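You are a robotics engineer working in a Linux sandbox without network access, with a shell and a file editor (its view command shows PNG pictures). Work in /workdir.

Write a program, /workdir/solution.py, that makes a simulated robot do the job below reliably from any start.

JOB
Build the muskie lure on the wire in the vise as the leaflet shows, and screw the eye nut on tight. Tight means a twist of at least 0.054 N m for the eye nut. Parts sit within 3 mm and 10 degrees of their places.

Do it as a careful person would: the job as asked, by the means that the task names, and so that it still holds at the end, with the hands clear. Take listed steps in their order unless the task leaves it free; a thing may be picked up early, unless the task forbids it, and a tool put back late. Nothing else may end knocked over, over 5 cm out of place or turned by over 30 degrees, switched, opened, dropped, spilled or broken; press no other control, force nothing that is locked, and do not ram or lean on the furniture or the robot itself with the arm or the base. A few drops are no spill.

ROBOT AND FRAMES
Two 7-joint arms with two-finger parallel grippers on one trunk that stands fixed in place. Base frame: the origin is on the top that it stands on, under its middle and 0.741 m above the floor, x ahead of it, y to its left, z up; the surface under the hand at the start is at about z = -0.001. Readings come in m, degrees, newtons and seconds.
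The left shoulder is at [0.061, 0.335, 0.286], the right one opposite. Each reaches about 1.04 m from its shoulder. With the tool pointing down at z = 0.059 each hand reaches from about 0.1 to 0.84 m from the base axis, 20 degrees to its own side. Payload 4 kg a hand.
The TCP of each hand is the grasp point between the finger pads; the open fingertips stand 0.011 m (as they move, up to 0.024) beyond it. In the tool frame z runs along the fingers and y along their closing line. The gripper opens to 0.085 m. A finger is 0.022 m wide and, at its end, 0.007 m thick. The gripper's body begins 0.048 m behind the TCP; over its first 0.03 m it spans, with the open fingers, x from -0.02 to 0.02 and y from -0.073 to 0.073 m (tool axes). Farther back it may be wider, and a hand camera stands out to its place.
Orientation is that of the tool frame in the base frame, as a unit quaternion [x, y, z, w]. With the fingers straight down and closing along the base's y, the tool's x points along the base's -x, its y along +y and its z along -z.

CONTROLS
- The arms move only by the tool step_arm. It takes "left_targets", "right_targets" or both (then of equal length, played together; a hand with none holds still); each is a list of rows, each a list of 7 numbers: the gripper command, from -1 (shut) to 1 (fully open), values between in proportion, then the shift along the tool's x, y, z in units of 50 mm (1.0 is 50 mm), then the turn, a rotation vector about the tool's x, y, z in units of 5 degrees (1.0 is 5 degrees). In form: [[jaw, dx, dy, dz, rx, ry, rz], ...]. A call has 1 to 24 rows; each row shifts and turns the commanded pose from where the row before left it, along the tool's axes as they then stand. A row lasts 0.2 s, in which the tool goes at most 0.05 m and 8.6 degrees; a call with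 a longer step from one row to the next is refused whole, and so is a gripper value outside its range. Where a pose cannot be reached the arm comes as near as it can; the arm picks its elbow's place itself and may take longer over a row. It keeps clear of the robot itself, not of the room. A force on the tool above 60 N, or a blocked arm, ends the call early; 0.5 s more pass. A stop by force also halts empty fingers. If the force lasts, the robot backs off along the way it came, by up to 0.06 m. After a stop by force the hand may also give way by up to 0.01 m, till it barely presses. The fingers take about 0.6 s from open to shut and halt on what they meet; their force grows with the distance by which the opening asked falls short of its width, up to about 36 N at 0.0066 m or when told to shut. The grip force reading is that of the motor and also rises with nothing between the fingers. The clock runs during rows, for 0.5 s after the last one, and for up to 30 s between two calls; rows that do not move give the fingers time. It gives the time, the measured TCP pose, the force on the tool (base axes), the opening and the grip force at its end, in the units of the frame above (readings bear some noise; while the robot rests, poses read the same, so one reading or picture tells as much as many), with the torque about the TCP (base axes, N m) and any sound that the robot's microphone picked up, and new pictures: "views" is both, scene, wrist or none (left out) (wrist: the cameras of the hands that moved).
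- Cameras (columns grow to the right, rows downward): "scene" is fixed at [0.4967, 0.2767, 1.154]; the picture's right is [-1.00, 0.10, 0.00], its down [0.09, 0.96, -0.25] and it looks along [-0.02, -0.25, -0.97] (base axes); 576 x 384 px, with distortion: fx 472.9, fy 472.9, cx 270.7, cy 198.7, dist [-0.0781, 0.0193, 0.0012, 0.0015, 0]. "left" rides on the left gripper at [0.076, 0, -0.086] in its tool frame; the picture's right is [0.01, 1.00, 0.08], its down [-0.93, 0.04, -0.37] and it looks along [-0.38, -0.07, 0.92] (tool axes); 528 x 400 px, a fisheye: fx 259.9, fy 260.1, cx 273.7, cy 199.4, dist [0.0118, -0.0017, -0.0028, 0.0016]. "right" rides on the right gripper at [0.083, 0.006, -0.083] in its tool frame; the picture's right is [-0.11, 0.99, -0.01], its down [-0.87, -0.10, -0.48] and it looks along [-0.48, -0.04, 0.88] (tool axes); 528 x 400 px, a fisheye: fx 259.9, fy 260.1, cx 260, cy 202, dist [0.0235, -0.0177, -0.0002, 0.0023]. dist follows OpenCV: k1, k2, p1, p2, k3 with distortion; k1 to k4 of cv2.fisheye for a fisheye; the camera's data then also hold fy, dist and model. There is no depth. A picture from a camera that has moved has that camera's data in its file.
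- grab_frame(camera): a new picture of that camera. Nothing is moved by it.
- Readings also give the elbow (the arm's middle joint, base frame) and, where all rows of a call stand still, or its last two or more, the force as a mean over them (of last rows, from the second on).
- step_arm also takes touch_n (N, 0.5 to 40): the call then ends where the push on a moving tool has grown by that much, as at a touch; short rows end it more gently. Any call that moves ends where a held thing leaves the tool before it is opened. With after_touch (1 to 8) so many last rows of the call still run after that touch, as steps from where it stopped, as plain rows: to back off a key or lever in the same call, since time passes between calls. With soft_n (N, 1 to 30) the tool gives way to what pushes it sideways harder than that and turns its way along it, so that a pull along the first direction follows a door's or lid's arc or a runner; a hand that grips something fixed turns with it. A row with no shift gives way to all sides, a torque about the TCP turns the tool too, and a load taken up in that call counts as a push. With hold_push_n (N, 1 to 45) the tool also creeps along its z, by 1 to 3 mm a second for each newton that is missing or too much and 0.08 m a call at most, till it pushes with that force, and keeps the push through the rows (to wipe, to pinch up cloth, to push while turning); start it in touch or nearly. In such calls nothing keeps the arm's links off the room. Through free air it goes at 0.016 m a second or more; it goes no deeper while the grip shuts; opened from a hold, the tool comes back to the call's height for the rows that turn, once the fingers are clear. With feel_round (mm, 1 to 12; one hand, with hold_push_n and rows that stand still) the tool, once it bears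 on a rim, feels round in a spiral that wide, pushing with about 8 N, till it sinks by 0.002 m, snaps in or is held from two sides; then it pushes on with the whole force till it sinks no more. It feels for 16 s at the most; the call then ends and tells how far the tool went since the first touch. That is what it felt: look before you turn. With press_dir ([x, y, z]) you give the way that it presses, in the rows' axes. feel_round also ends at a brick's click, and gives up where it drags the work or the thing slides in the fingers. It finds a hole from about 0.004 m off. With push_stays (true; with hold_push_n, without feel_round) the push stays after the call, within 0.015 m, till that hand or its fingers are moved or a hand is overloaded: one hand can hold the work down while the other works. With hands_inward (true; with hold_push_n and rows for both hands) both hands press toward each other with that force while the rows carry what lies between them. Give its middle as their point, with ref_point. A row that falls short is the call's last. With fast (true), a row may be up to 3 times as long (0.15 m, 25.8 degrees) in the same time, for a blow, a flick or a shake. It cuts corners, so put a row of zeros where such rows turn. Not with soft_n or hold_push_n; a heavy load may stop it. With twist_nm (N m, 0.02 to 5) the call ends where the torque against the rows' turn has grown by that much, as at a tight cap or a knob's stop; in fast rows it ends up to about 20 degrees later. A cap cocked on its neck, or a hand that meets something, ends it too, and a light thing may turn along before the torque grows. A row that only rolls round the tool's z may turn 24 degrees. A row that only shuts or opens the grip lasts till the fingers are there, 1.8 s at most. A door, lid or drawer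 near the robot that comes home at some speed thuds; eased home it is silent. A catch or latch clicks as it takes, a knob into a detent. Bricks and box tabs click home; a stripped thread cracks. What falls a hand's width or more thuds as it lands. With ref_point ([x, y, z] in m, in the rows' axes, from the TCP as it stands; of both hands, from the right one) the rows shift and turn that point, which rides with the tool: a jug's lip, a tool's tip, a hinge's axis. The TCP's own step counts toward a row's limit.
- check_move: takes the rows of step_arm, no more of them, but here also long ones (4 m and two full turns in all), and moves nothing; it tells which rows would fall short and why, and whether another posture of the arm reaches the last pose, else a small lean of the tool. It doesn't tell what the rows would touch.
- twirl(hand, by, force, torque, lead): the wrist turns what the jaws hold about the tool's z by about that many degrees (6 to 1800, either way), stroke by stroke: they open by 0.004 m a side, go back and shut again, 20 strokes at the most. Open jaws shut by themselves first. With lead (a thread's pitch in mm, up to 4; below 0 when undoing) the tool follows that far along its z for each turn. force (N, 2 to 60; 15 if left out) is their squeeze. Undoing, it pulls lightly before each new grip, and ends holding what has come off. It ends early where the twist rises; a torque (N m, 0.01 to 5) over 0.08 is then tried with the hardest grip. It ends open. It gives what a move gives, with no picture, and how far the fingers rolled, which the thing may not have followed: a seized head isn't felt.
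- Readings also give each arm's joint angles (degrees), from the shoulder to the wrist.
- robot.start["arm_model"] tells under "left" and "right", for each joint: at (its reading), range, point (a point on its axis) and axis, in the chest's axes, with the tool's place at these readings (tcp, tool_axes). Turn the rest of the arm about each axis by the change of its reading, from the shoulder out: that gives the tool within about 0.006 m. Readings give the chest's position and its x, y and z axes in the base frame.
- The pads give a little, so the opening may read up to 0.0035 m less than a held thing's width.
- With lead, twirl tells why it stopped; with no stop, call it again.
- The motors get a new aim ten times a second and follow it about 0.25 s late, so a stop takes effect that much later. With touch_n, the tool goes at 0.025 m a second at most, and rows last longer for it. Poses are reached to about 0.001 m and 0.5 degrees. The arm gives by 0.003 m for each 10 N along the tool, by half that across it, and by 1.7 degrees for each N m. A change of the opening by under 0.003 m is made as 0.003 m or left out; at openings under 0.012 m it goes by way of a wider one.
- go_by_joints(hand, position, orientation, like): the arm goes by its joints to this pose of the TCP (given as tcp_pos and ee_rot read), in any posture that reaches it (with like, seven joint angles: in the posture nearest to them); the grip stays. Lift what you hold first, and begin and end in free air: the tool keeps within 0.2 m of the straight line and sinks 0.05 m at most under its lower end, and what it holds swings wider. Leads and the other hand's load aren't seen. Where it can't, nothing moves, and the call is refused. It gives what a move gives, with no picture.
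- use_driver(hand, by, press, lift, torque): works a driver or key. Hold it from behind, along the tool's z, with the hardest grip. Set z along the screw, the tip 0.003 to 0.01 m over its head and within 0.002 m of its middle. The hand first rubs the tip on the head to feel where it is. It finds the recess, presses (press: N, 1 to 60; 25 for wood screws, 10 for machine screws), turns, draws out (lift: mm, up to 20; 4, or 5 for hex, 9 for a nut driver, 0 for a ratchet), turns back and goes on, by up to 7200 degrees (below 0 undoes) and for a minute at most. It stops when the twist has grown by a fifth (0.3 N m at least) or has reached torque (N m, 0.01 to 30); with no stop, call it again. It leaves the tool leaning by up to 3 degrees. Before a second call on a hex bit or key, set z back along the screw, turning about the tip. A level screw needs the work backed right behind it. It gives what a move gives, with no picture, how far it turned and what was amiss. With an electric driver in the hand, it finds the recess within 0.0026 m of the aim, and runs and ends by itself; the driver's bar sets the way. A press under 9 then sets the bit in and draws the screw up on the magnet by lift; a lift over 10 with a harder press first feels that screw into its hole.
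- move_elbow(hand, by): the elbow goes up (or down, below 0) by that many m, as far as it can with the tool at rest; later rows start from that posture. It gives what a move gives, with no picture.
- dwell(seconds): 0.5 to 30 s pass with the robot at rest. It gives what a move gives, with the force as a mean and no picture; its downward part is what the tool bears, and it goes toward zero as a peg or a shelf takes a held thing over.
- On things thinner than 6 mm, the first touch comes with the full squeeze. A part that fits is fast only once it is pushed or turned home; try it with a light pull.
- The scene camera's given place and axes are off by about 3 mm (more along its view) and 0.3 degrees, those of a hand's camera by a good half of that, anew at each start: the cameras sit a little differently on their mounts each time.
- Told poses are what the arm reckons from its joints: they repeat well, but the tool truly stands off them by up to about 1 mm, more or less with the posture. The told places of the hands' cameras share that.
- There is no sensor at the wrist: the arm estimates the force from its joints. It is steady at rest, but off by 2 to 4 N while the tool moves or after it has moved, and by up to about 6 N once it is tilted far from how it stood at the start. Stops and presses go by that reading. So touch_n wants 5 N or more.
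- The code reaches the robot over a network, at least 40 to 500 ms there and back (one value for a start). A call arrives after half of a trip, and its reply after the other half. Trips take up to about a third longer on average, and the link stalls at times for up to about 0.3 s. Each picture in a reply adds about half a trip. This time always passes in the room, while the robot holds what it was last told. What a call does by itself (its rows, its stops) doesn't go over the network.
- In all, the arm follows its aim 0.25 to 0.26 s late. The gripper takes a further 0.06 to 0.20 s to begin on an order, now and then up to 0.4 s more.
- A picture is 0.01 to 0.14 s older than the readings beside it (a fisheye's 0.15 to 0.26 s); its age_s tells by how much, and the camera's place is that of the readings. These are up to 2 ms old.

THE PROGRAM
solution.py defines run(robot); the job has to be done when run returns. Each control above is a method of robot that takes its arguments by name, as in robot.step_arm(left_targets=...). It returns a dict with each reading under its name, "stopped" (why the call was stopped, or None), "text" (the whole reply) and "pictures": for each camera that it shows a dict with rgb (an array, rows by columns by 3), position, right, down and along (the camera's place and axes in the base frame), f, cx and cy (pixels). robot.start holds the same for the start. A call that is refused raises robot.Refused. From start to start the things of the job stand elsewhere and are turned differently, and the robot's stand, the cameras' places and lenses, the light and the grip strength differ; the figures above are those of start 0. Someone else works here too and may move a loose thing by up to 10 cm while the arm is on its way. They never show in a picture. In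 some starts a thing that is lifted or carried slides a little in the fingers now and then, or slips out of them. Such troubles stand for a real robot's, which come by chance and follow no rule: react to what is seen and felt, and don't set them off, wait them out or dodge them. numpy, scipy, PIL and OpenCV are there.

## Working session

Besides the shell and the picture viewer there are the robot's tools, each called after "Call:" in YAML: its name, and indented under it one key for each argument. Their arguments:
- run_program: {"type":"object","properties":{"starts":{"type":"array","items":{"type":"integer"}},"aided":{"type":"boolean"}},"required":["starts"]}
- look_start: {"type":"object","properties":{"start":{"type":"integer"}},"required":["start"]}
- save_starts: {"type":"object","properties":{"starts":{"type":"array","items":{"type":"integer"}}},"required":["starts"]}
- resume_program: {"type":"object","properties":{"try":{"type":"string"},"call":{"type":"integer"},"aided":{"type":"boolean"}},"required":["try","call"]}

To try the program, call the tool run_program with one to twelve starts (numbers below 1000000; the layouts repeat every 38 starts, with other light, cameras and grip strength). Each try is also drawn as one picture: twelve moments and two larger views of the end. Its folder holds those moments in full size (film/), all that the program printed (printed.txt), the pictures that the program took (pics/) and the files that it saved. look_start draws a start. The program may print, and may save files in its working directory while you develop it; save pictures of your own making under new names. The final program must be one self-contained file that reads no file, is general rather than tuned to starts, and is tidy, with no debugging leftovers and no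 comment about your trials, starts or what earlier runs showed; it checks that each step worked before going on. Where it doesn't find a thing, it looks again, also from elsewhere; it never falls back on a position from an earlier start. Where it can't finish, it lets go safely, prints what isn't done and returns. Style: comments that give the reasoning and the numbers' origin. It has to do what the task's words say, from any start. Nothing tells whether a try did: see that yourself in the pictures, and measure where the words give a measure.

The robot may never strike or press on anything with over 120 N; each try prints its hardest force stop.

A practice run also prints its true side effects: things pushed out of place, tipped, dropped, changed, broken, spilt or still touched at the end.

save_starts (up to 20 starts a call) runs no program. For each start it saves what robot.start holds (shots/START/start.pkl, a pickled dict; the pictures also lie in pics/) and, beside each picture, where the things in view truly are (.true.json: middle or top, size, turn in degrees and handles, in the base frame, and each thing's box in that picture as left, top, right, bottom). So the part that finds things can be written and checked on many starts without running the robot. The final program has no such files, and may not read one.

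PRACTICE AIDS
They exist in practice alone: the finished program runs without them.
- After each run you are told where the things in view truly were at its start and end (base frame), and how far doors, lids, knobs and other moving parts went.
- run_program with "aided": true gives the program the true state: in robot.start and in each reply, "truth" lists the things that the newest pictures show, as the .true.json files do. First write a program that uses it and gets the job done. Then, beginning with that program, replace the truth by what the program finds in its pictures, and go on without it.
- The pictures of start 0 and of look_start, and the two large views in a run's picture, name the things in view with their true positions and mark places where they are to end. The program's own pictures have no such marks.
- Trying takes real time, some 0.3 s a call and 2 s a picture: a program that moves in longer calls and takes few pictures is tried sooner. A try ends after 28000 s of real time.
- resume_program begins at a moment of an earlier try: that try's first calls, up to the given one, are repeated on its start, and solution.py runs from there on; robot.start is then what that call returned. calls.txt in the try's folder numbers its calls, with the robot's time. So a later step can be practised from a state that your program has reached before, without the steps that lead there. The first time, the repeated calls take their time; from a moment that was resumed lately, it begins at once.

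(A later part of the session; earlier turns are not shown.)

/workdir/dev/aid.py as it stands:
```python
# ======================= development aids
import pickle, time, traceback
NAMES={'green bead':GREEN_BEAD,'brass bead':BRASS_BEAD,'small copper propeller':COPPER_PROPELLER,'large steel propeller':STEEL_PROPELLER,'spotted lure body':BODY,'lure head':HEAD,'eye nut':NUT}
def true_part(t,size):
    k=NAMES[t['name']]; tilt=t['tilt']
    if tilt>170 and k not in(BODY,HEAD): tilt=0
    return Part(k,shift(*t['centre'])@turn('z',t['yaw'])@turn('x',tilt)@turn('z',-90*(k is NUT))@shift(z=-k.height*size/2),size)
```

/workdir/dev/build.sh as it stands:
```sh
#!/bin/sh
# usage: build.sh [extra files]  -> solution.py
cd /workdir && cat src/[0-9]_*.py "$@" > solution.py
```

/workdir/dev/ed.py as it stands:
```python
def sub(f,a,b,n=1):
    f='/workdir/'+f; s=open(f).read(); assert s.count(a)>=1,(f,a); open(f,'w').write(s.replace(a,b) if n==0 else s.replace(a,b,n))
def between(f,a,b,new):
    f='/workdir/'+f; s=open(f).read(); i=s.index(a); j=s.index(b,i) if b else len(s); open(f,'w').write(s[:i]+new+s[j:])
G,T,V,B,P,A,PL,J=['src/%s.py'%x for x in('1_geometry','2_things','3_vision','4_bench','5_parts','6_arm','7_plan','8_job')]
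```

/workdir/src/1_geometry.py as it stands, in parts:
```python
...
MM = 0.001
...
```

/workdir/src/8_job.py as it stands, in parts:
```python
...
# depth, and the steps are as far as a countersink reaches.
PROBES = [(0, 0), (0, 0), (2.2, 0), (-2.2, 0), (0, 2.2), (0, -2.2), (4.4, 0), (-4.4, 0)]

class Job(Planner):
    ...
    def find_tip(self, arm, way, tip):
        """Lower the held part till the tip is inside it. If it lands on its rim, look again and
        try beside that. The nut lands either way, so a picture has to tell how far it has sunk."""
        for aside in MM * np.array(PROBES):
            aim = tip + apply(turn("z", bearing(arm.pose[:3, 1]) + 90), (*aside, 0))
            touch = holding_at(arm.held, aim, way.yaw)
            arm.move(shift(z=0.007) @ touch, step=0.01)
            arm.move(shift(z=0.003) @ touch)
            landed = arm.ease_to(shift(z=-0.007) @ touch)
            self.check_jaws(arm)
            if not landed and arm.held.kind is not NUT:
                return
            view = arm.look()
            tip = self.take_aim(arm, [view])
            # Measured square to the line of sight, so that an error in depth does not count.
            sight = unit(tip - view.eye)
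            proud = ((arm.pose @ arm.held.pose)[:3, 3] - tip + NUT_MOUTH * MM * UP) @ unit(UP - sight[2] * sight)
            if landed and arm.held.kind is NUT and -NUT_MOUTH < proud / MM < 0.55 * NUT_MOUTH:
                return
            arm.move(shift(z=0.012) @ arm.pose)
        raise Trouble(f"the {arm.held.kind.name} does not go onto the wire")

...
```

View /workdir/view/a.png

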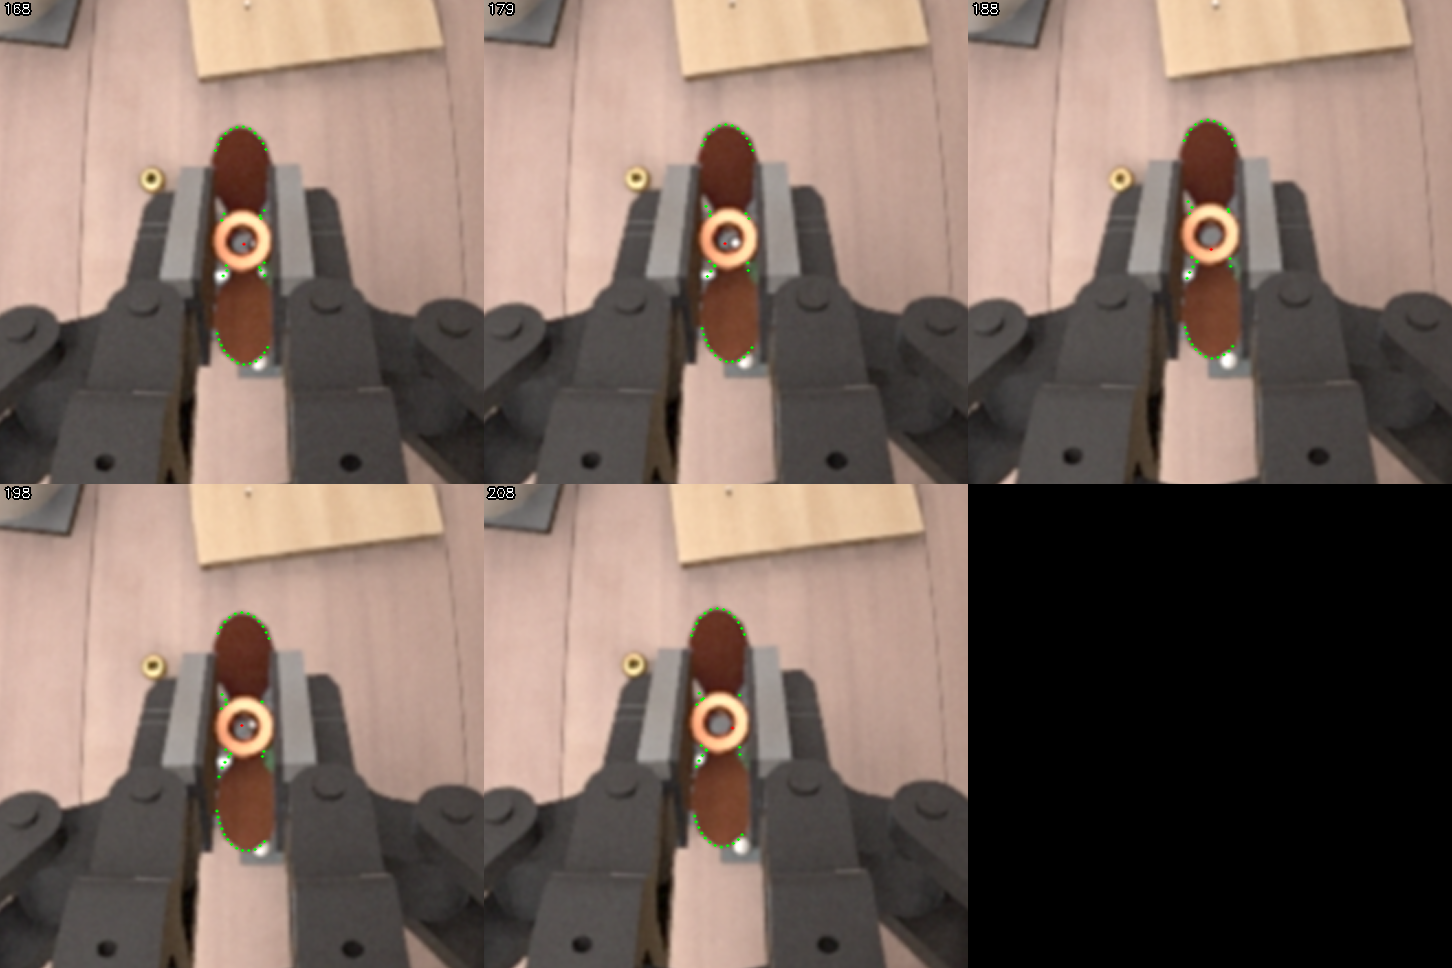

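```bash
cd /workdir/dev && cat > e.py <<'EOF'
from ed import *
sub(J,'''PROBES = [(0, 0), (0, 0), (2.2, 0), (-2.2, 0), (0, 2.2), (0, -2.2), (4.4, 0), (-4.4, 0)]''',
'''PROBES = 2.2 * np.array([(0, 0), (0, 0), (1, 0), (-1, 0), (0, 1), (0, -1),
                         (1, 1), (-1, -1), (1, -1), (-1, 1), (2, 0), (-2, 0)])''')
sub(J,"for aside in MM * np.array(PROBES):","for aside in MM * PROBES:")
EOF
python3 e.py; cd ..
dev/build.sh dev/aid.py dev/rec.py
```

```text
(no output)
```

Call:
run_program:
  starts: [2000,2003,2005,2010,2013,2016,2019,2021,2022,2023,2024,2025]
  aided: true

```text
start 2000: the program ran to its end; ended at 1178 s after 644 calls; force stops 0; side effects: none; picture: runs/039_start2000/film.png
truly, at the start (base frame, m): green bead middle [0.228, -0.056, -0.001], turned -53.0 degrees; small copper propeller middle [0.212, -0.234, -0.002], turned -123.0 degrees; brass bead middle [0.153, -0.297, -0.003], turned -16.0 degrees; spotted lure body middle [0.239, 0.063, 0.04], turned -140.0 degrees; brass bead middle [0.073, 0.166, -0.003], turned -134.0 degrees; lure head middle [0.409, -0.211, 0.006], turned -160.0 degrees; large steel propeller middle [0.336, -0.052, -0.002], turned 10.0 degrees; eye nut middle [0.318, -0.16, -0.003], turned -148.0 degrees; peg board middle [0.384, -0.346, 0.003], turned 136.0 degrees
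truly, at the end (base frame, m): green bead middle [0.217, -0.138, 0.04], turned -51.0 degrees; small copper propeller middle [0.216, -0.137, 0.052], turned -44.0 degrees; brass bead middle [0.216, -0.137, 0.063], turned -21.0 degrees; spotted lure body middle [0.216, -0.137, 0.103], turned -168.0 degrees; lure head middle [0.217, -0.138, 0.162], turned 168.0 degrees; large steel propeller middle [0.216, -0.138, 0.183], turned -45.0 degrees; eye nut middle [0.217, -0.137, 0.206], turned -160.0 degrees
survey 93 size 0.966 table -0.0077 vise [ 0.2174 -0.1385] 135.5 []
150 green l 57  c4
207 coppe l 0  c1
   laid, lean 0
284 coppe r 53  c7
352 brass l 44  c4
   sunk 1.7
426 spott r -44  c4
475 brass r 25  c3
536 red h l 25  c2
579 steel l 12  c4
632 eye n l 0  c1
   laid, lean 103
706 eye n r 44  c5
  725 refused it found no way there; nothing moved [ 42 -10  -4 142 -92  -3   7]
  725 refused it found no way there; nothing moved [ 33 -13   3 143 -76  16   5]
   sunk 2.7
  1085 stroke {'stopped': 'the grip shut on nothing'}
1133 rolled 2164 ['S', 1, 'S', 0, 'S']
The lure is built and its eye nut is tight.

start 2003: the program ran to its end; ended at 1631 s after 730 calls; force stops 0; side effects: none; picture: runs/039_start2003/film.png
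truly, at the start (base frame, m): green bead middle [0.433, -0.171, 0.001], turned -123.0 degrees; small copper propeller middle [0.147, 0.034, 0.013], turned 98.0 degrees; spotted lure body middle [0.737, 0.022, 0.027], turned 17.0 degrees; brass bead middle [0.528, -0.046, 0.012], turned -110.0 degrees; lure head middle [0.42, 0.081, 0.008], turned -162.0 degrees; large steel propeller middle [0.531, 0.161, 0.0], turned 75.0 degrees; eye nut middle [0.158, -0.152, -0.001], turned 139.0 degrees; lure leaflet middle [0.464, 0.366, 0.119], turned 18.0 degrees
truly, at the end (base frame, m): small copper propeller middle [0.398, -0.027, 0.052], turned 12.0 degrees; spotted lure body middle [0.398, -0.027, 0.1], turned 59.0 degrees; lure head middle [0.399, -0.026, 0.157], turned -179.0 degrees; large steel propeller middle [0.399, -0.026, 0.176], turned 11.0 degrees; eye nut middle [0.398, -0.027, 0.198], turned -159.0 degrees; end porch window middle [0.553, 0.695, 0.929], turned to 0.0 degrees (shut 0.0, open 80.0)
truly, parts that move: end porch window turns from 0 (shut) to 80 (open) degrees: 0 at the start, 0 to 0 on the way, 0 at the end
survey 144 size 0.929 table -0.0063 vise [ 0.3989 -0.0265] 12.4 []
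191 green l 61  c3
259 coppe l 44  c8
324 brass l 44  c4
397 spott r -44  c3
458 brass l 0  c5
517 red h r 12  c2
580 steel l 25  c2
At 637 s: the eye nut is not where it was seen.
At 998 s: the eye nut is not to be seen.
1098 eye n l 35  c6
   sunk 2.2
  1555 stroke {'stopped': 'the grip shut on nothing'}
1594 rolled 2485 ['S', 2, 'S', 1, 'S']
The lure is built and its eye nut is tight.

start 2005: the program ran to its end; ended at 1222 s after 649 calls; force stops 0; side effects: none; picture: runs/039_start2005/film.png
truly, at the start (base frame, m): green bead middle [0.339, -0.075, 0.002], turned -28.0 degrees; small copper propeller middle [0.353, 0.085, 0.001], turned 3.0 degrees; brass bead middle [0.407, 0.2, 0.001], turned 4.0 degrees; spotted lure body middle [0.161, 0.033, 0.032], turned -155.0 degrees; brass bead middle [0.065, -0.246, 0.001], turned 151.0 degrees; lure head middle [0.181, 0.153, 0.011], turned -2.0 degrees; large steel propeller middle [0.432, -0.104, 0.001], turned -61.0 degrees; eye nut middle [0.267, 0.188, 0.001], turned 74.0 degrees; lure leaflet middle [0.59, -0.146, 0.136], turned -97.0 degrees; peg board middle [0.227, -0.17, 0.017], turned -95.0 degrees
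truly, at the end (base frame, m): small copper propeller middle [0.237, 0.064, 0.06], turned -99.0 degrees; brass bead middle [0.238, 0.064, 0.157], turned 50.0 degrees; spotted lure body middle [0.237, 0.064, 0.115], turned -143.0 degrees; brass bead middle [0.238, 0.065, 0.072], turned 110.0 degrees; lure head middle [0.237, 0.064, 0.179], turned -10.0 degrees; large steel propeller middle [0.237, 0.064, 0.201], turned -97.0 degrees; eye nut middle [0.237, 0.064, 0.226], turned -110.0 degrees
survey 98 size 1.048 table -0.0056 vise [0.237  0.0637] 82.6 []
At 155 s: the green bead is not where it was seen.
  262 refused it found no way there; nothing moved [-32   5   2  55  39  21  -6]
  262 refused it found no way there; nothing moved [-25   9  -1  60  52  -1 -10]
279 green l 57  c4
340 coppe l -44  c10
403 brass l 53  c9
478 spott r 0  c3
521 brass r 25  c2
564 red h r 0  c2
621 steel l 0  c3
689 eye n r 0 (1, -3.5, 11) c15
   laid, lean 103
  replan eye nut
795 eye n r 25  c7
   sunk 2.8
  1100 stroke {'stopped': 'the grip shut on nothing'}
1148 rolled 1762 ['S', 0, 'S', 2, 'S']
The lure is built and its eye nut is tight.

start 2010: the program ran to its end; ended at 1210 s after 640 calls; force stops 0; side effects: none; picture: runs/039_start2010/film.png
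truly, at the start (base frame, m): green bead middle [0.441, 0.003, -0.002], turned -12.0 degrees; small copper propeller middle [0.129, 0.002, 0.012], turned -72.0 degrees; brass bead middle [0.225, -0.196, -0.004], turned -87.0 degrees; spotted lure body middle [0.67, -0.11, 0.043], turned 177.0 degrees; brass bead middle [0.754, -0.099, -0.004], turned -161.0 degrees; lure head middle [0.284, 0.064, 0.007], turned -115.0 degrees; large steel propeller middle [0.357, 0.043, -0.003], turned 134.0 degrees; eye nut middle [0.135, -0.183, -0.004], turned 97.0 degrees; peg board middle [0.186, -0.04, 0.002], turned -8.0 degrees; peg board middle [0.616, -0.064, 0.013], turned -26.0 degrees
truly, at the end (base frame, m): small copper propeller middle [0.418, -0.099, 0.057], turned 175.0 degrees; brass bead middle [0.418, -0.101, 0.069], turned -121.0 degrees; spotted lure body middle [0.419, -0.1, 0.112], turned -155.0 degrees; brass bead middle [0.419, -0.1, 0.155], turned -154.0 degrees; lure head middle [0.418, -0.1, 0.177], turned -155.0 degrees; large steel propeller middle [0.418, -0.099, 0.2], turned 170.0 degrees; eye nut middle [0.418, -0.1, 0.225], turned 15.0 degrees
survey 84 size 1.065 table -0.0099 vise [ 0.4186 -0.0992] 175.1 []
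137 green l 57  c4
   sunk 3.0
226 coppe r -12 (1, 11, 11) c12
  236 pick {'stopped': 'stopped in row 1 (right hand): the held thing left the tool; the commanded pose is now the measur
At 236 s: the jaws are shut without the copper propeller.
At 316 s: the copper propeller is not where it was seen.
402 coppe l -44  c8
  420 refused it found no way there; nothing moved [ 63   8   4 127 -87  -5 -72]
  420 refused it found no way there; nothing moved [ 67  11   2 121 -99 -20 -80]
481 brass r 61  c4
532 spott r 53  c3
588 brass l 25  c3
643 red h r 0  c2
690 steel r 25  c2
750 eye n l 35  c4
   sunk 2.9
  1122 stroke {'stopped': 'the grip shut on nothing'}
1158 rolled 2228 ['S', 1, 'S', 1, 'S']
The lure is built and its eye nut is tight.

start 2013: the program ran to its end; ended at 1404 s after 688 calls; force stops 0; side effects: none; picture: runs/039_start2013/film.png
truly, at the start (base frame, m): green bead middle [0.483, 0.177, 0.001], turned 99.0 degrees; small copper propeller middle [0.829, -0.058, 0.0], turned 133.0 degrees; brass bead middle [0.559, 0.023, 0.0], turned 175.0 degrees; spotted lure body middle [0.675, -0.062, 0.031], turned -64.0 degrees; brass bead middle [0.539, -0.124, 0.0], turned 154.0 degrees; lure head middle [0.692, 0.078, 0.01], turned -78.0 degrees; large steel propeller middle [0.571, 0.207, 0.0], turned -79.0 degrees; eye nut middle [0.849, 0.082, 0.014], turned 2.0 degrees; peg board middle [0.406, 0.019, 0.016], turned -147.0 degrees; lure leaflet middle [0.48, -0.333, 0.12], turned 176.0 degrees
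truly, at the end (base frame, m): green bead middle [0.605, 0.092, 0.046], turned 113.0 degrees; small copper propeller middle [0.605, 0.092, 0.059], turned -179.0 degrees; brass bead middle [0.606, 0.092, 0.072], turned 161.0 degrees; spotted lure body middle [0.605, 0.092, 0.114], turned -63.0 degrees; brass bead middle [0.605, 0.092, 0.157], turned 145.0 degrees; lure head middle [0.605, 0.091, 0.179], turned -92.0 degrees; large steel propeller middle [0.606, 0.092, 0.201], turned 1.0 degrees; eye nut middle [0.606, 0.092, 0.226], turned -40.0 degrees
survey 95 size 1.057 table -0.0056 vise [0.6056 0.091 ] 0.9 []
146 green r 57  c3
218 coppe l 35  c10
   askew 16 44
324 brass r 44  c4
381 spott r 44  c3
At 447 s: the brass bead is not where it was seen.
530 brass l 25  c2
   sunk 1.6
   sunk 1.1
   sunk 0.2
616 red h l 0  c4
   sunk 4.9
   sunk 4.7
   sunk 3.1
713 steel l 25  c4
792 eye n l 53  c7
   laid, lean 103
872 eye n r 44  c4
   sunk 3.3
  1298 stroke {'stopped': 'the grip shut on nothing'}
1356 rolled 2293 ['S', 2, 'S', 42, 'S']
The lure is built and its eye nut is tight.

start 2016: the program ran to its end; ended at 1292 s after 603 calls; force stops 0; side effects: none; picture: runs/039_start2016/film.png
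truly, at the start (base frame, m): green bead middle [0.174, 0.046, 0.002], turned 123.0 degrees; small copper propeller middle [0.425, 0.038, 0.001], turned 160.0 degrees; brass bead middle [0.387, -0.068, 0.001], turned -14.0 degrees; spotted lure body middle [0.238, -0.065, 0.031], turned -134.0 degrees; brass bead middle [0.218, 0.051, 0.001], turned 6.0 degrees; lure head middle [0.313, 0.224, 0.025], turned 132.0 degrees; large steel propeller middle [0.045, -0.129, 0.001], turned -153.0 degrees; eye nut middle [0.372, 0.316, 0.0], turned -144.0 degrees; lure leaflet middle [0.573, -0.235, 0.128], turned -77.0 degrees; peg board middle [0.311, -0.254, 0.017], turned -84.0 degrees
truly, at the end (base frame, m): small copper propeller middle [0.275, -0.015, 0.059], turned 89.0 degrees; spotted lure body middle [0.275, -0.015, 0.113], turned -135.0 degrees; brass bead middle [0.275, -0.015, 0.156], turned -9.0 degrees; lure head middle [0.276, -0.016, 0.177], turned 100.0 degrees; large steel propeller middle [0.276, -0.015, 0.199], turned -90.0 degrees; eye nut middle [0.275, -0.015, 0.224], turned 70.0 degrees
survey 111 size 1.042 table -0.0053 vise [ 0.2764 -0.0155] 89.7 []
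168 green l -44  c6
242 coppe r 35  c9
   askew -6 -35
348 brass l 44  c4
404 spott l 44  c3
At 480 s: the brass bead is not where it was seen.
588 brass r 25  c3
641 red h r 0  c2
711 steel l 0  c3
773 eye n l 53  c7
   sunk 3.0
  1167 stroke {'stopped': 'the grip shut on nothing'}
1218 rolled 2168 ['S', 2, 'S', 1, 'S']
The lure is built and its eye nut is tight.

start 2019: the program ran to its end; ended at 1357 s after 733 calls; force stops 0; side effects: none; picture: runs/039_start2019/film.png
truly, at the start (base frame, m): green bead middle [0.595, 0.234, 0.021], turned -47.0 degrees; small copper propeller middle [0.282, -0.239, 0.005], turned -7.0 degrees; brass bead middle [0.447, -0.001, 0.005], turned -173.0 degrees; spotted lure body middle [0.576, 0.198, 0.052], turned -42.0 degrees; brass bead middle [0.313, 0.133, 0.005], turned 128.0 degrees; lure head middle [0.344, -0.009, 0.018], turned -167.0 degrees; large steel propeller middle [0.438, -0.076, 0.005], turned 133.0 degrees; eye nut middle [0.135, 0.057, 0.004], turned -152.0 degrees; peg board middle [0.191, -0.056, 0.011], turned 32.0 degrees; peg board middle [0.521, 0.22, 0.021], turned 3.0 degrees
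truly, at the end (base frame, m): small copper propeller middle [0.381, 0.037, 0.065], turned 34.0 degrees; brass bead middle [0.38, 0.037, 0.078], turned 95.0 degrees; spotted lure body middle [0.379, 0.036, 0.121], turned -98.0 degrees; brass bead middle [0.38, 0.037, 0.165], turned 110.0 degrees; lure head middle [0.38, 0.037, 0.187], turned -140.0 degrees; large steel propeller middle [0.38, 0.037, 0.21], turned -148.0 degrees; eye nut middle [0.38, 0.037, 0.235], turned -30.0 degrees
survey 96 size 1.072 table -0.0014 vise [0.3796 0.0367] 31.7 []
143 red h l -12 (1, 11, 3) c6
   laid, lean 0
187 green l -44  c7
242 coppe l 44  c6
   askew -28 53
316 brass l 44  c6
  331 hover {'stopped': 'stopped (left hand): the held thing left the tool; the commanded pose is now the measured one', '
At 331 s: the left arm was stopped: stopped (left hand): the held thing left the tool; the commanded pose is now the measured one.
431 brass l 44  c9
487 spott l 0  c3
  499 pick {'stopped': 'stopped in row 5 (left hand): the held thing left the tool; the commanded pose is now the measure
At 499 s: the left arm was stopped: stopped in row 5 (left hand): the held thing left the tool; the commanded pose is now the measured one.
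590 spott l 0  c3
  601 pick {'stopped': 'stopped in row 5 (left hand): the held thing left the tool; the commanded pose is now the measure
At 601 s: the left arm was stopped: stopped in row 5 (left hand): the held thing left the tool; the commanded pose is now the measured one.
692 spott l 0  c3
749 brass r 25  c2
793 red h r 0  c2
836 steel r 0  c4
894 eye n l -25  c2
   laid, lean 103
956 eye n l 44  c3
   sunk 3.8
  1257 stroke {'stopped': 'the grip shut on nothing'}
1308 rolled 1788 ['S', 0, 'S', 1, 'S']
The lure is built and its eye nut is tight.

start 2021: the program ran to its end; ended at 1246 s after 657 calls; force stops 0; side effects: none; picture: runs/039_start2021/film.png
truly, at the start (base frame, m): green bead middle [0.264, 0.056, 0.0], turned 136.0 degrees; small copper propeller middle [0.437, 0.173, -0.001], turned 103.0 degrees; brass bead middle [0.281, 0.147, 0.013], turned 77.0 degrees; spotted lure body middle [0.322, 0.028, 0.03], turned -128.0 degrees; brass bead middle [0.158, -0.102, -0.001], turned -142.0 degrees; lure head middle [0.294, 0.249, 0.009], turned -48.0 degrees; large steel propeller middle [0.325, -0.224, 0.014], turned -91.0 degrees; eye nut middle [0.179, 0.043, -0.001], turned -42.0 degrees
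truly, at the end (base frame, m): small copper propeller middle [0.245, -0.019, 0.058], turned -79.0 degrees; spotted lure body middle [0.245, -0.019, 0.112], turned -145.0 degrees; brass bead middle [0.245, -0.019, 0.154], turned -158.0 degrees; lure head middle [0.245, -0.019, 0.176], turned -50.0 degrees; large steel propeller middle [0.245, -0.018, 0.198], turned -79.0 degrees; eye nut middle [0.244, -0.019, 0.222], turned 64.0 degrees
survey 90 size 1.043 table -0.0082 vise [ 0.245  -0.0191] 100.9 []
At 138 s: the green bead is not where it was seen.
239 green l 61  c6
308 coppe r 0  c1
   laid, lean 0
372 coppe r -44  c8
447 brass r 44  c5
514 spott l 0  c3
561 brass l 25  c2
622 red h r 0  c3
682 steel l 12  c6
   sunk 1.6
750 eye n l 25  c5
  784 refused it found no way there; nothing moved [ 44  -6   7 131 -40  27 -64]
  784 refused it found no way there; nothing moved [ 45  -1   7 121 -27  38 -75]
   laid, lean 103
815 eye n l 44  c4
   sunk 3.1
1180 rolled 2040 [179, 12, 'S', 2, 'S']
The lure is built and its eye nut is tight.

start 2022: the program ran to its end; ended at 1009 s after 558 calls; force stops 0; side effects: none; picture: runs/039_start2022/film.png
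truly, at the start (base frame, m): green bead middle [0.181, -0.022, 0.002], turned 101.0 degrees; small copper propeller middle [0.234, -0.146, 0.001], turned 61.0 degrees; spotted lure body middle [0.173, -0.083, 0.03], turned -144.0 degrees; brass bead middle [0.276, 0.215, 0.0], turned 74.0 degrees; lure head middle [0.475, -0.173, 0.01], turned -105.0 degrees; large steel propeller middle [0.135, -0.171, 0.001], turned -33.0 degrees; eye nut middle [0.524, -0.265, 0.0], turned 69.0 degrees
truly, at the end (base frame, m): small copper propeller middle [0.283, -0.079, 0.056], turned 120.0 degrees; spotted lure body middle [0.283, -0.08, 0.108], turned -135.0 degrees; lure head middle [0.283, -0.08, 0.169], turned -135.0 degrees; large steel propeller middle [0.283, -0.08, 0.19], turned -59.0 degrees; eye nut middle [0.283, -0.08, 0.214], turned 161.0 degrees
survey 95 size 0.998 table -0.0060 vise [ 0.2827 -0.08  ] 119.9 []
  134 refused it found no way there; nothing moved [-40  16   6  50  37  49  -1]
  134 refused it found no way there; nothing moved [-34  18   5  54  47  36  -2]
  138 refused it found no way there; nothing moved [-28  21   5  58  58  23  -2]
152 green l 57  c5
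213 coppe l -12  c3
   laid, lean 0
286 coppe r 44  c4
335 brass r 44  c5
404 spott l 0  c3
447 brass l 25  c2
488 red h l 25  c2
540 steel l 0  c3
600 eye n r 35  c7
   sunk 3.3
974 rolled 2034 [180, 12, 'S', 2, 'S']
The lure is built and its eye nut is tight.

start 2023: the program ran to its end; ended at 1355 s after 696 calls; force stops 0; side effects: none; picture: runs/039_start2023/film.png
truly, at the start (base frame, m): green bead middle [0.378, -0.12, 0.018], turned 14.0 degrees; small copper propeller middle [0.419, 0.147, 0.003], turned -103.0 degrees; brass bead middle [0.156, 0.162, 0.003], turned 47.0 degrees; spotted lure body middle [0.244, 0.067, 0.033], turned 135.0 degrees; brass bead middle [0.266, -0.087, 0.017], turned -162.0 degrees; lure head middle [0.375, 0.401, 0.027], turned -64.0 degrees; large steel propeller middle [0.353, 0.17, 0.003], turned -130.0 degrees; eye nut middle [0.398, 0.077, 0.002], turned -159.0 degrees; lure leaflet middle [0.538, -0.209, 0.128], turned -103.0 degrees; peg board middle [0.308, -0.126, 0.018], turned -104.0 degrees; peg board middle [0.336, 0.345, 0.008], turned -57.0 degrees
truly, at the end (base frame, m): green bead middle [0.294, 0.109, 0.047], turned 45.0 degrees; small copper propeller middle [0.295, 0.109, 0.06], turned -99.0 degrees; brass bead middle [0.295, 0.109, 0.072], turned -6.0 degrees; spotted lure body middle [0.295, 0.108, 0.113], turned 137.0 degrees; lure head middle [0.296, 0.108, 0.175], turned 104.0 degrees; large steel propeller middle [0.295, 0.108, 0.196], turned -103.0 degrees; eye nut middle [0.295, 0.108, 0.221], turned -35.0 degrees
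survey 100 size 1.019 table -0.0037 vise [0.2952 0.1081] 77.1 []
149 green r 53  c5
224 coppe l 53  c5
297 brass r 35  c5
348 spott r -12  c4
404 brass l 25  c4
465 red h r 25  c3
  481 hover {'stopped': 'stopped (right hand): the held thing left the tool; the commanded pose is now the measured one', 
At 481 s: the right arm was stopped: stopped (right hand): the held thing left the tool; the commanded pose is now the measured one.
574 red h r -35  c9
At 602 s: the red head does not sit squarely in the jaws.
   laid, lean 107
729 red h r -35  c6
At 788 s: the steel propeller is not where it was seen.
865 steel l 12  c3
917 eye n l 57  c9
   sunk 2.5
  1263 stroke {'stopped': 'the grip shut on nothing'}
1311 rolled 1946 ['S', 0, 'S', 2, 'S']
The lure is built and its eye nut is tight.

start 2024: the program ran to its end; ended at 1403 s after 661 calls; force stops 0; side effects: none; picture: runs/039_start2024/film.png
truly, at the start (base frame, m): green bead middle [0.587, -0.449, -0.001], turned 41.0 degrees; small copper propeller middle [0.194, -0.117, -0.002], turned -163.0 degrees; brass bead middle [0.37, -0.331, -0.003], turned 15.0 degrees; spotted lure body middle [0.346, -0.137, 0.026], turned 153.0 degrees; brass bead middle [0.456, -0.263, -0.003], turned 168.0 degrees; lure head middle [0.169, -0.192, 0.007], turned 17.0 degrees; large steel propeller middle [0.355, -0.254, -0.002], turned 140.0 degrees; eye nut middle [0.314, -0.118, -0.003], turned -26.0 degrees; peg board middle [0.575, -0.312, 0.012], turned -33.0 degrees
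truly, at the end (base frame, m): green bead middle [0.388, -0.214, 0.04], turned 101.0 degrees; small copper propeller middle [0.389, -0.213, 0.052], turned 147.0 degrees; brass bead middle [0.388, -0.213, 0.063], turned 26.0 degrees; spotted lure body middle [0.388, -0.213, 0.102], turned 150.0 degrees; lure head middle [0.388, -0.213, 0.162], turned 29.0 degrees; large steel propeller middle [0.389, -0.214, 0.182], turned 146.0 degrees; eye nut middle [0.389, -0.213, 0.205], turned -64.0 degrees
survey 113 size 0.968 table -0.0077 vise [ 0.3887 -0.2136] 146.7 []
163 steel l -12 (1, -3.5, 11) c13
At 177 s: the jaws are shut without the steel propeller.
281 steel l -12 (1, -3.5, 11) c14
   laid, lean 0
345 green r 57  c4
414 coppe r 35  c9
490 brass l 57  c4
546 spott l 44  c4
627 brass r 35  c4
  648 refused it found no way there; nothing moved [ 29  -8  -7 139  69  28 -92]
  648 refused it found no way there; nothing moved [  36   -4   -7  130   57   44 -101]
704 red h l 25  c2
770 steel r 12  c3
850 eye n l 0 (1, -3.5, 11) c8
   laid, lean 103
922 eye n l 44  c4
   sunk 3.6
  1320 stroke {'stopped': 'the grip shut on nothing'}
1374 rolled 2097 ['S', 2, 'S', 0, 'S']
The lure is built and its eye nut is tight.

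start 2025: the program ran to its end; ended at 1700 s after 712 calls; force stops 0; side effects: none; picture: runs/039_start2025/film.png
truly, at the start (base frame, m): green bead middle [0.514, -0.039, 0.0], turned 102.0 degrees; small copper propeller middle [0.642, 0.083, 0.009], turned -155.0 degrees; spotted lure body middle [0.518, 0.152, 0.028], turned 86.0 degrees; brass bead middle [0.567, 0.13, -0.002], turned 16.0 degrees; lure head middle [0.922, 0.197, 0.022], turned -172.0 degrees; large steel propeller middle [0.612, -0.028, -0.001], turned 18.0 degrees; eye nut middle [0.721, 0.064, -0.002], turned 163.0 degrees; lure leaflet middle [0.414, -0.275, 0.128], turned 161.0 degrees; peg board middle [0.38, 0.098, 0.014], turned 173.0 degrees
truly, at the end (base frame, m): small copper propeller middle [0.67, 0.108, 0.054], turned 179.0 degrees; spotted lure body middle [0.67, 0.108, 0.106], turned 55.0 degrees; brass bead middle [0.67, 0.109, 0.146], turned 31.0 degrees; lure head middle [0.67, 0.109, 0.166], turned -156.0 degrees; large steel propeller middle [0.671, 0.109, 0.187], turned -2.0 degrees; eye nut middle [0.67, 0.109, 0.211], turned -6.0 degrees
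survey 94 size 0.992 table -0.0084 vise [0.67  0.108] 177.5 []
150 coppe l 61  c7
   laid, lean 0
226 eye n r 44 (1, 11, 11) c6
   laid, lean 103
313 brass l -9 (1, -2.5, 2.5) c20
  332 pick {'left hand out of reach, approached as far as the arm can': 'row 9 (row 9: joint 4 at its end (1 is at the sh
  336 set_down {'stopped': 'stopped (left hand): the held thing left the tool; the commanded pose is now the measured one', '
At 336 s: the left arm was stopped: stopped (left hand): the held thing left the tool; the commanded pose is now the measured one.
At 435 s: the green bead is not where it was seen.
531 green r 57  c4
614 coppe l 53  c7
689 brass l -44  c5
770 spott r -44  c3
847 brass l 25  c3
911 red h l 35  c3
972 steel l 25  c2
1049 eye n r 44  c4
   sunk 2.4
  1573 stroke {'stopped': 'the grip shut on nothing'}
1645 rolled 2742 [132, 22, 'S', 2, 'S']
The lure is built and its eye nut is tight.
```

```bash
cd /workdir; ls; ls runs* 2>/dev/null | tail -30; wc -l src/*
```

```text
dev
log.pkl
pics
runs
shots
solution.py
src
start0
view
037_start158
037_start167
037_start196
037_start44
037_start53
037_start82
038_start2001
038_start2002
038_start2004
038_start2006
038_start2007
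038_start2008
038_start2009
038_start2011
038_start2012
038_start2014
038_start2015
038_start2017
039_start2000
039_start2003
039_start2005
039_start2010
039_start2013
039_start2016
039_start2019
039_start2021
039_start2022
039_start2023
039_start2024
039_start2025
   253 src/1_geometry.py
   159 src/2_things.py
   212 src/3_vision.py
   172 src/4_bench.py
   179 src/5_parts.py
   436 src/6_arm.py
   246 src/7_plan.py
   362 src/8_job.py
  2019 total
```

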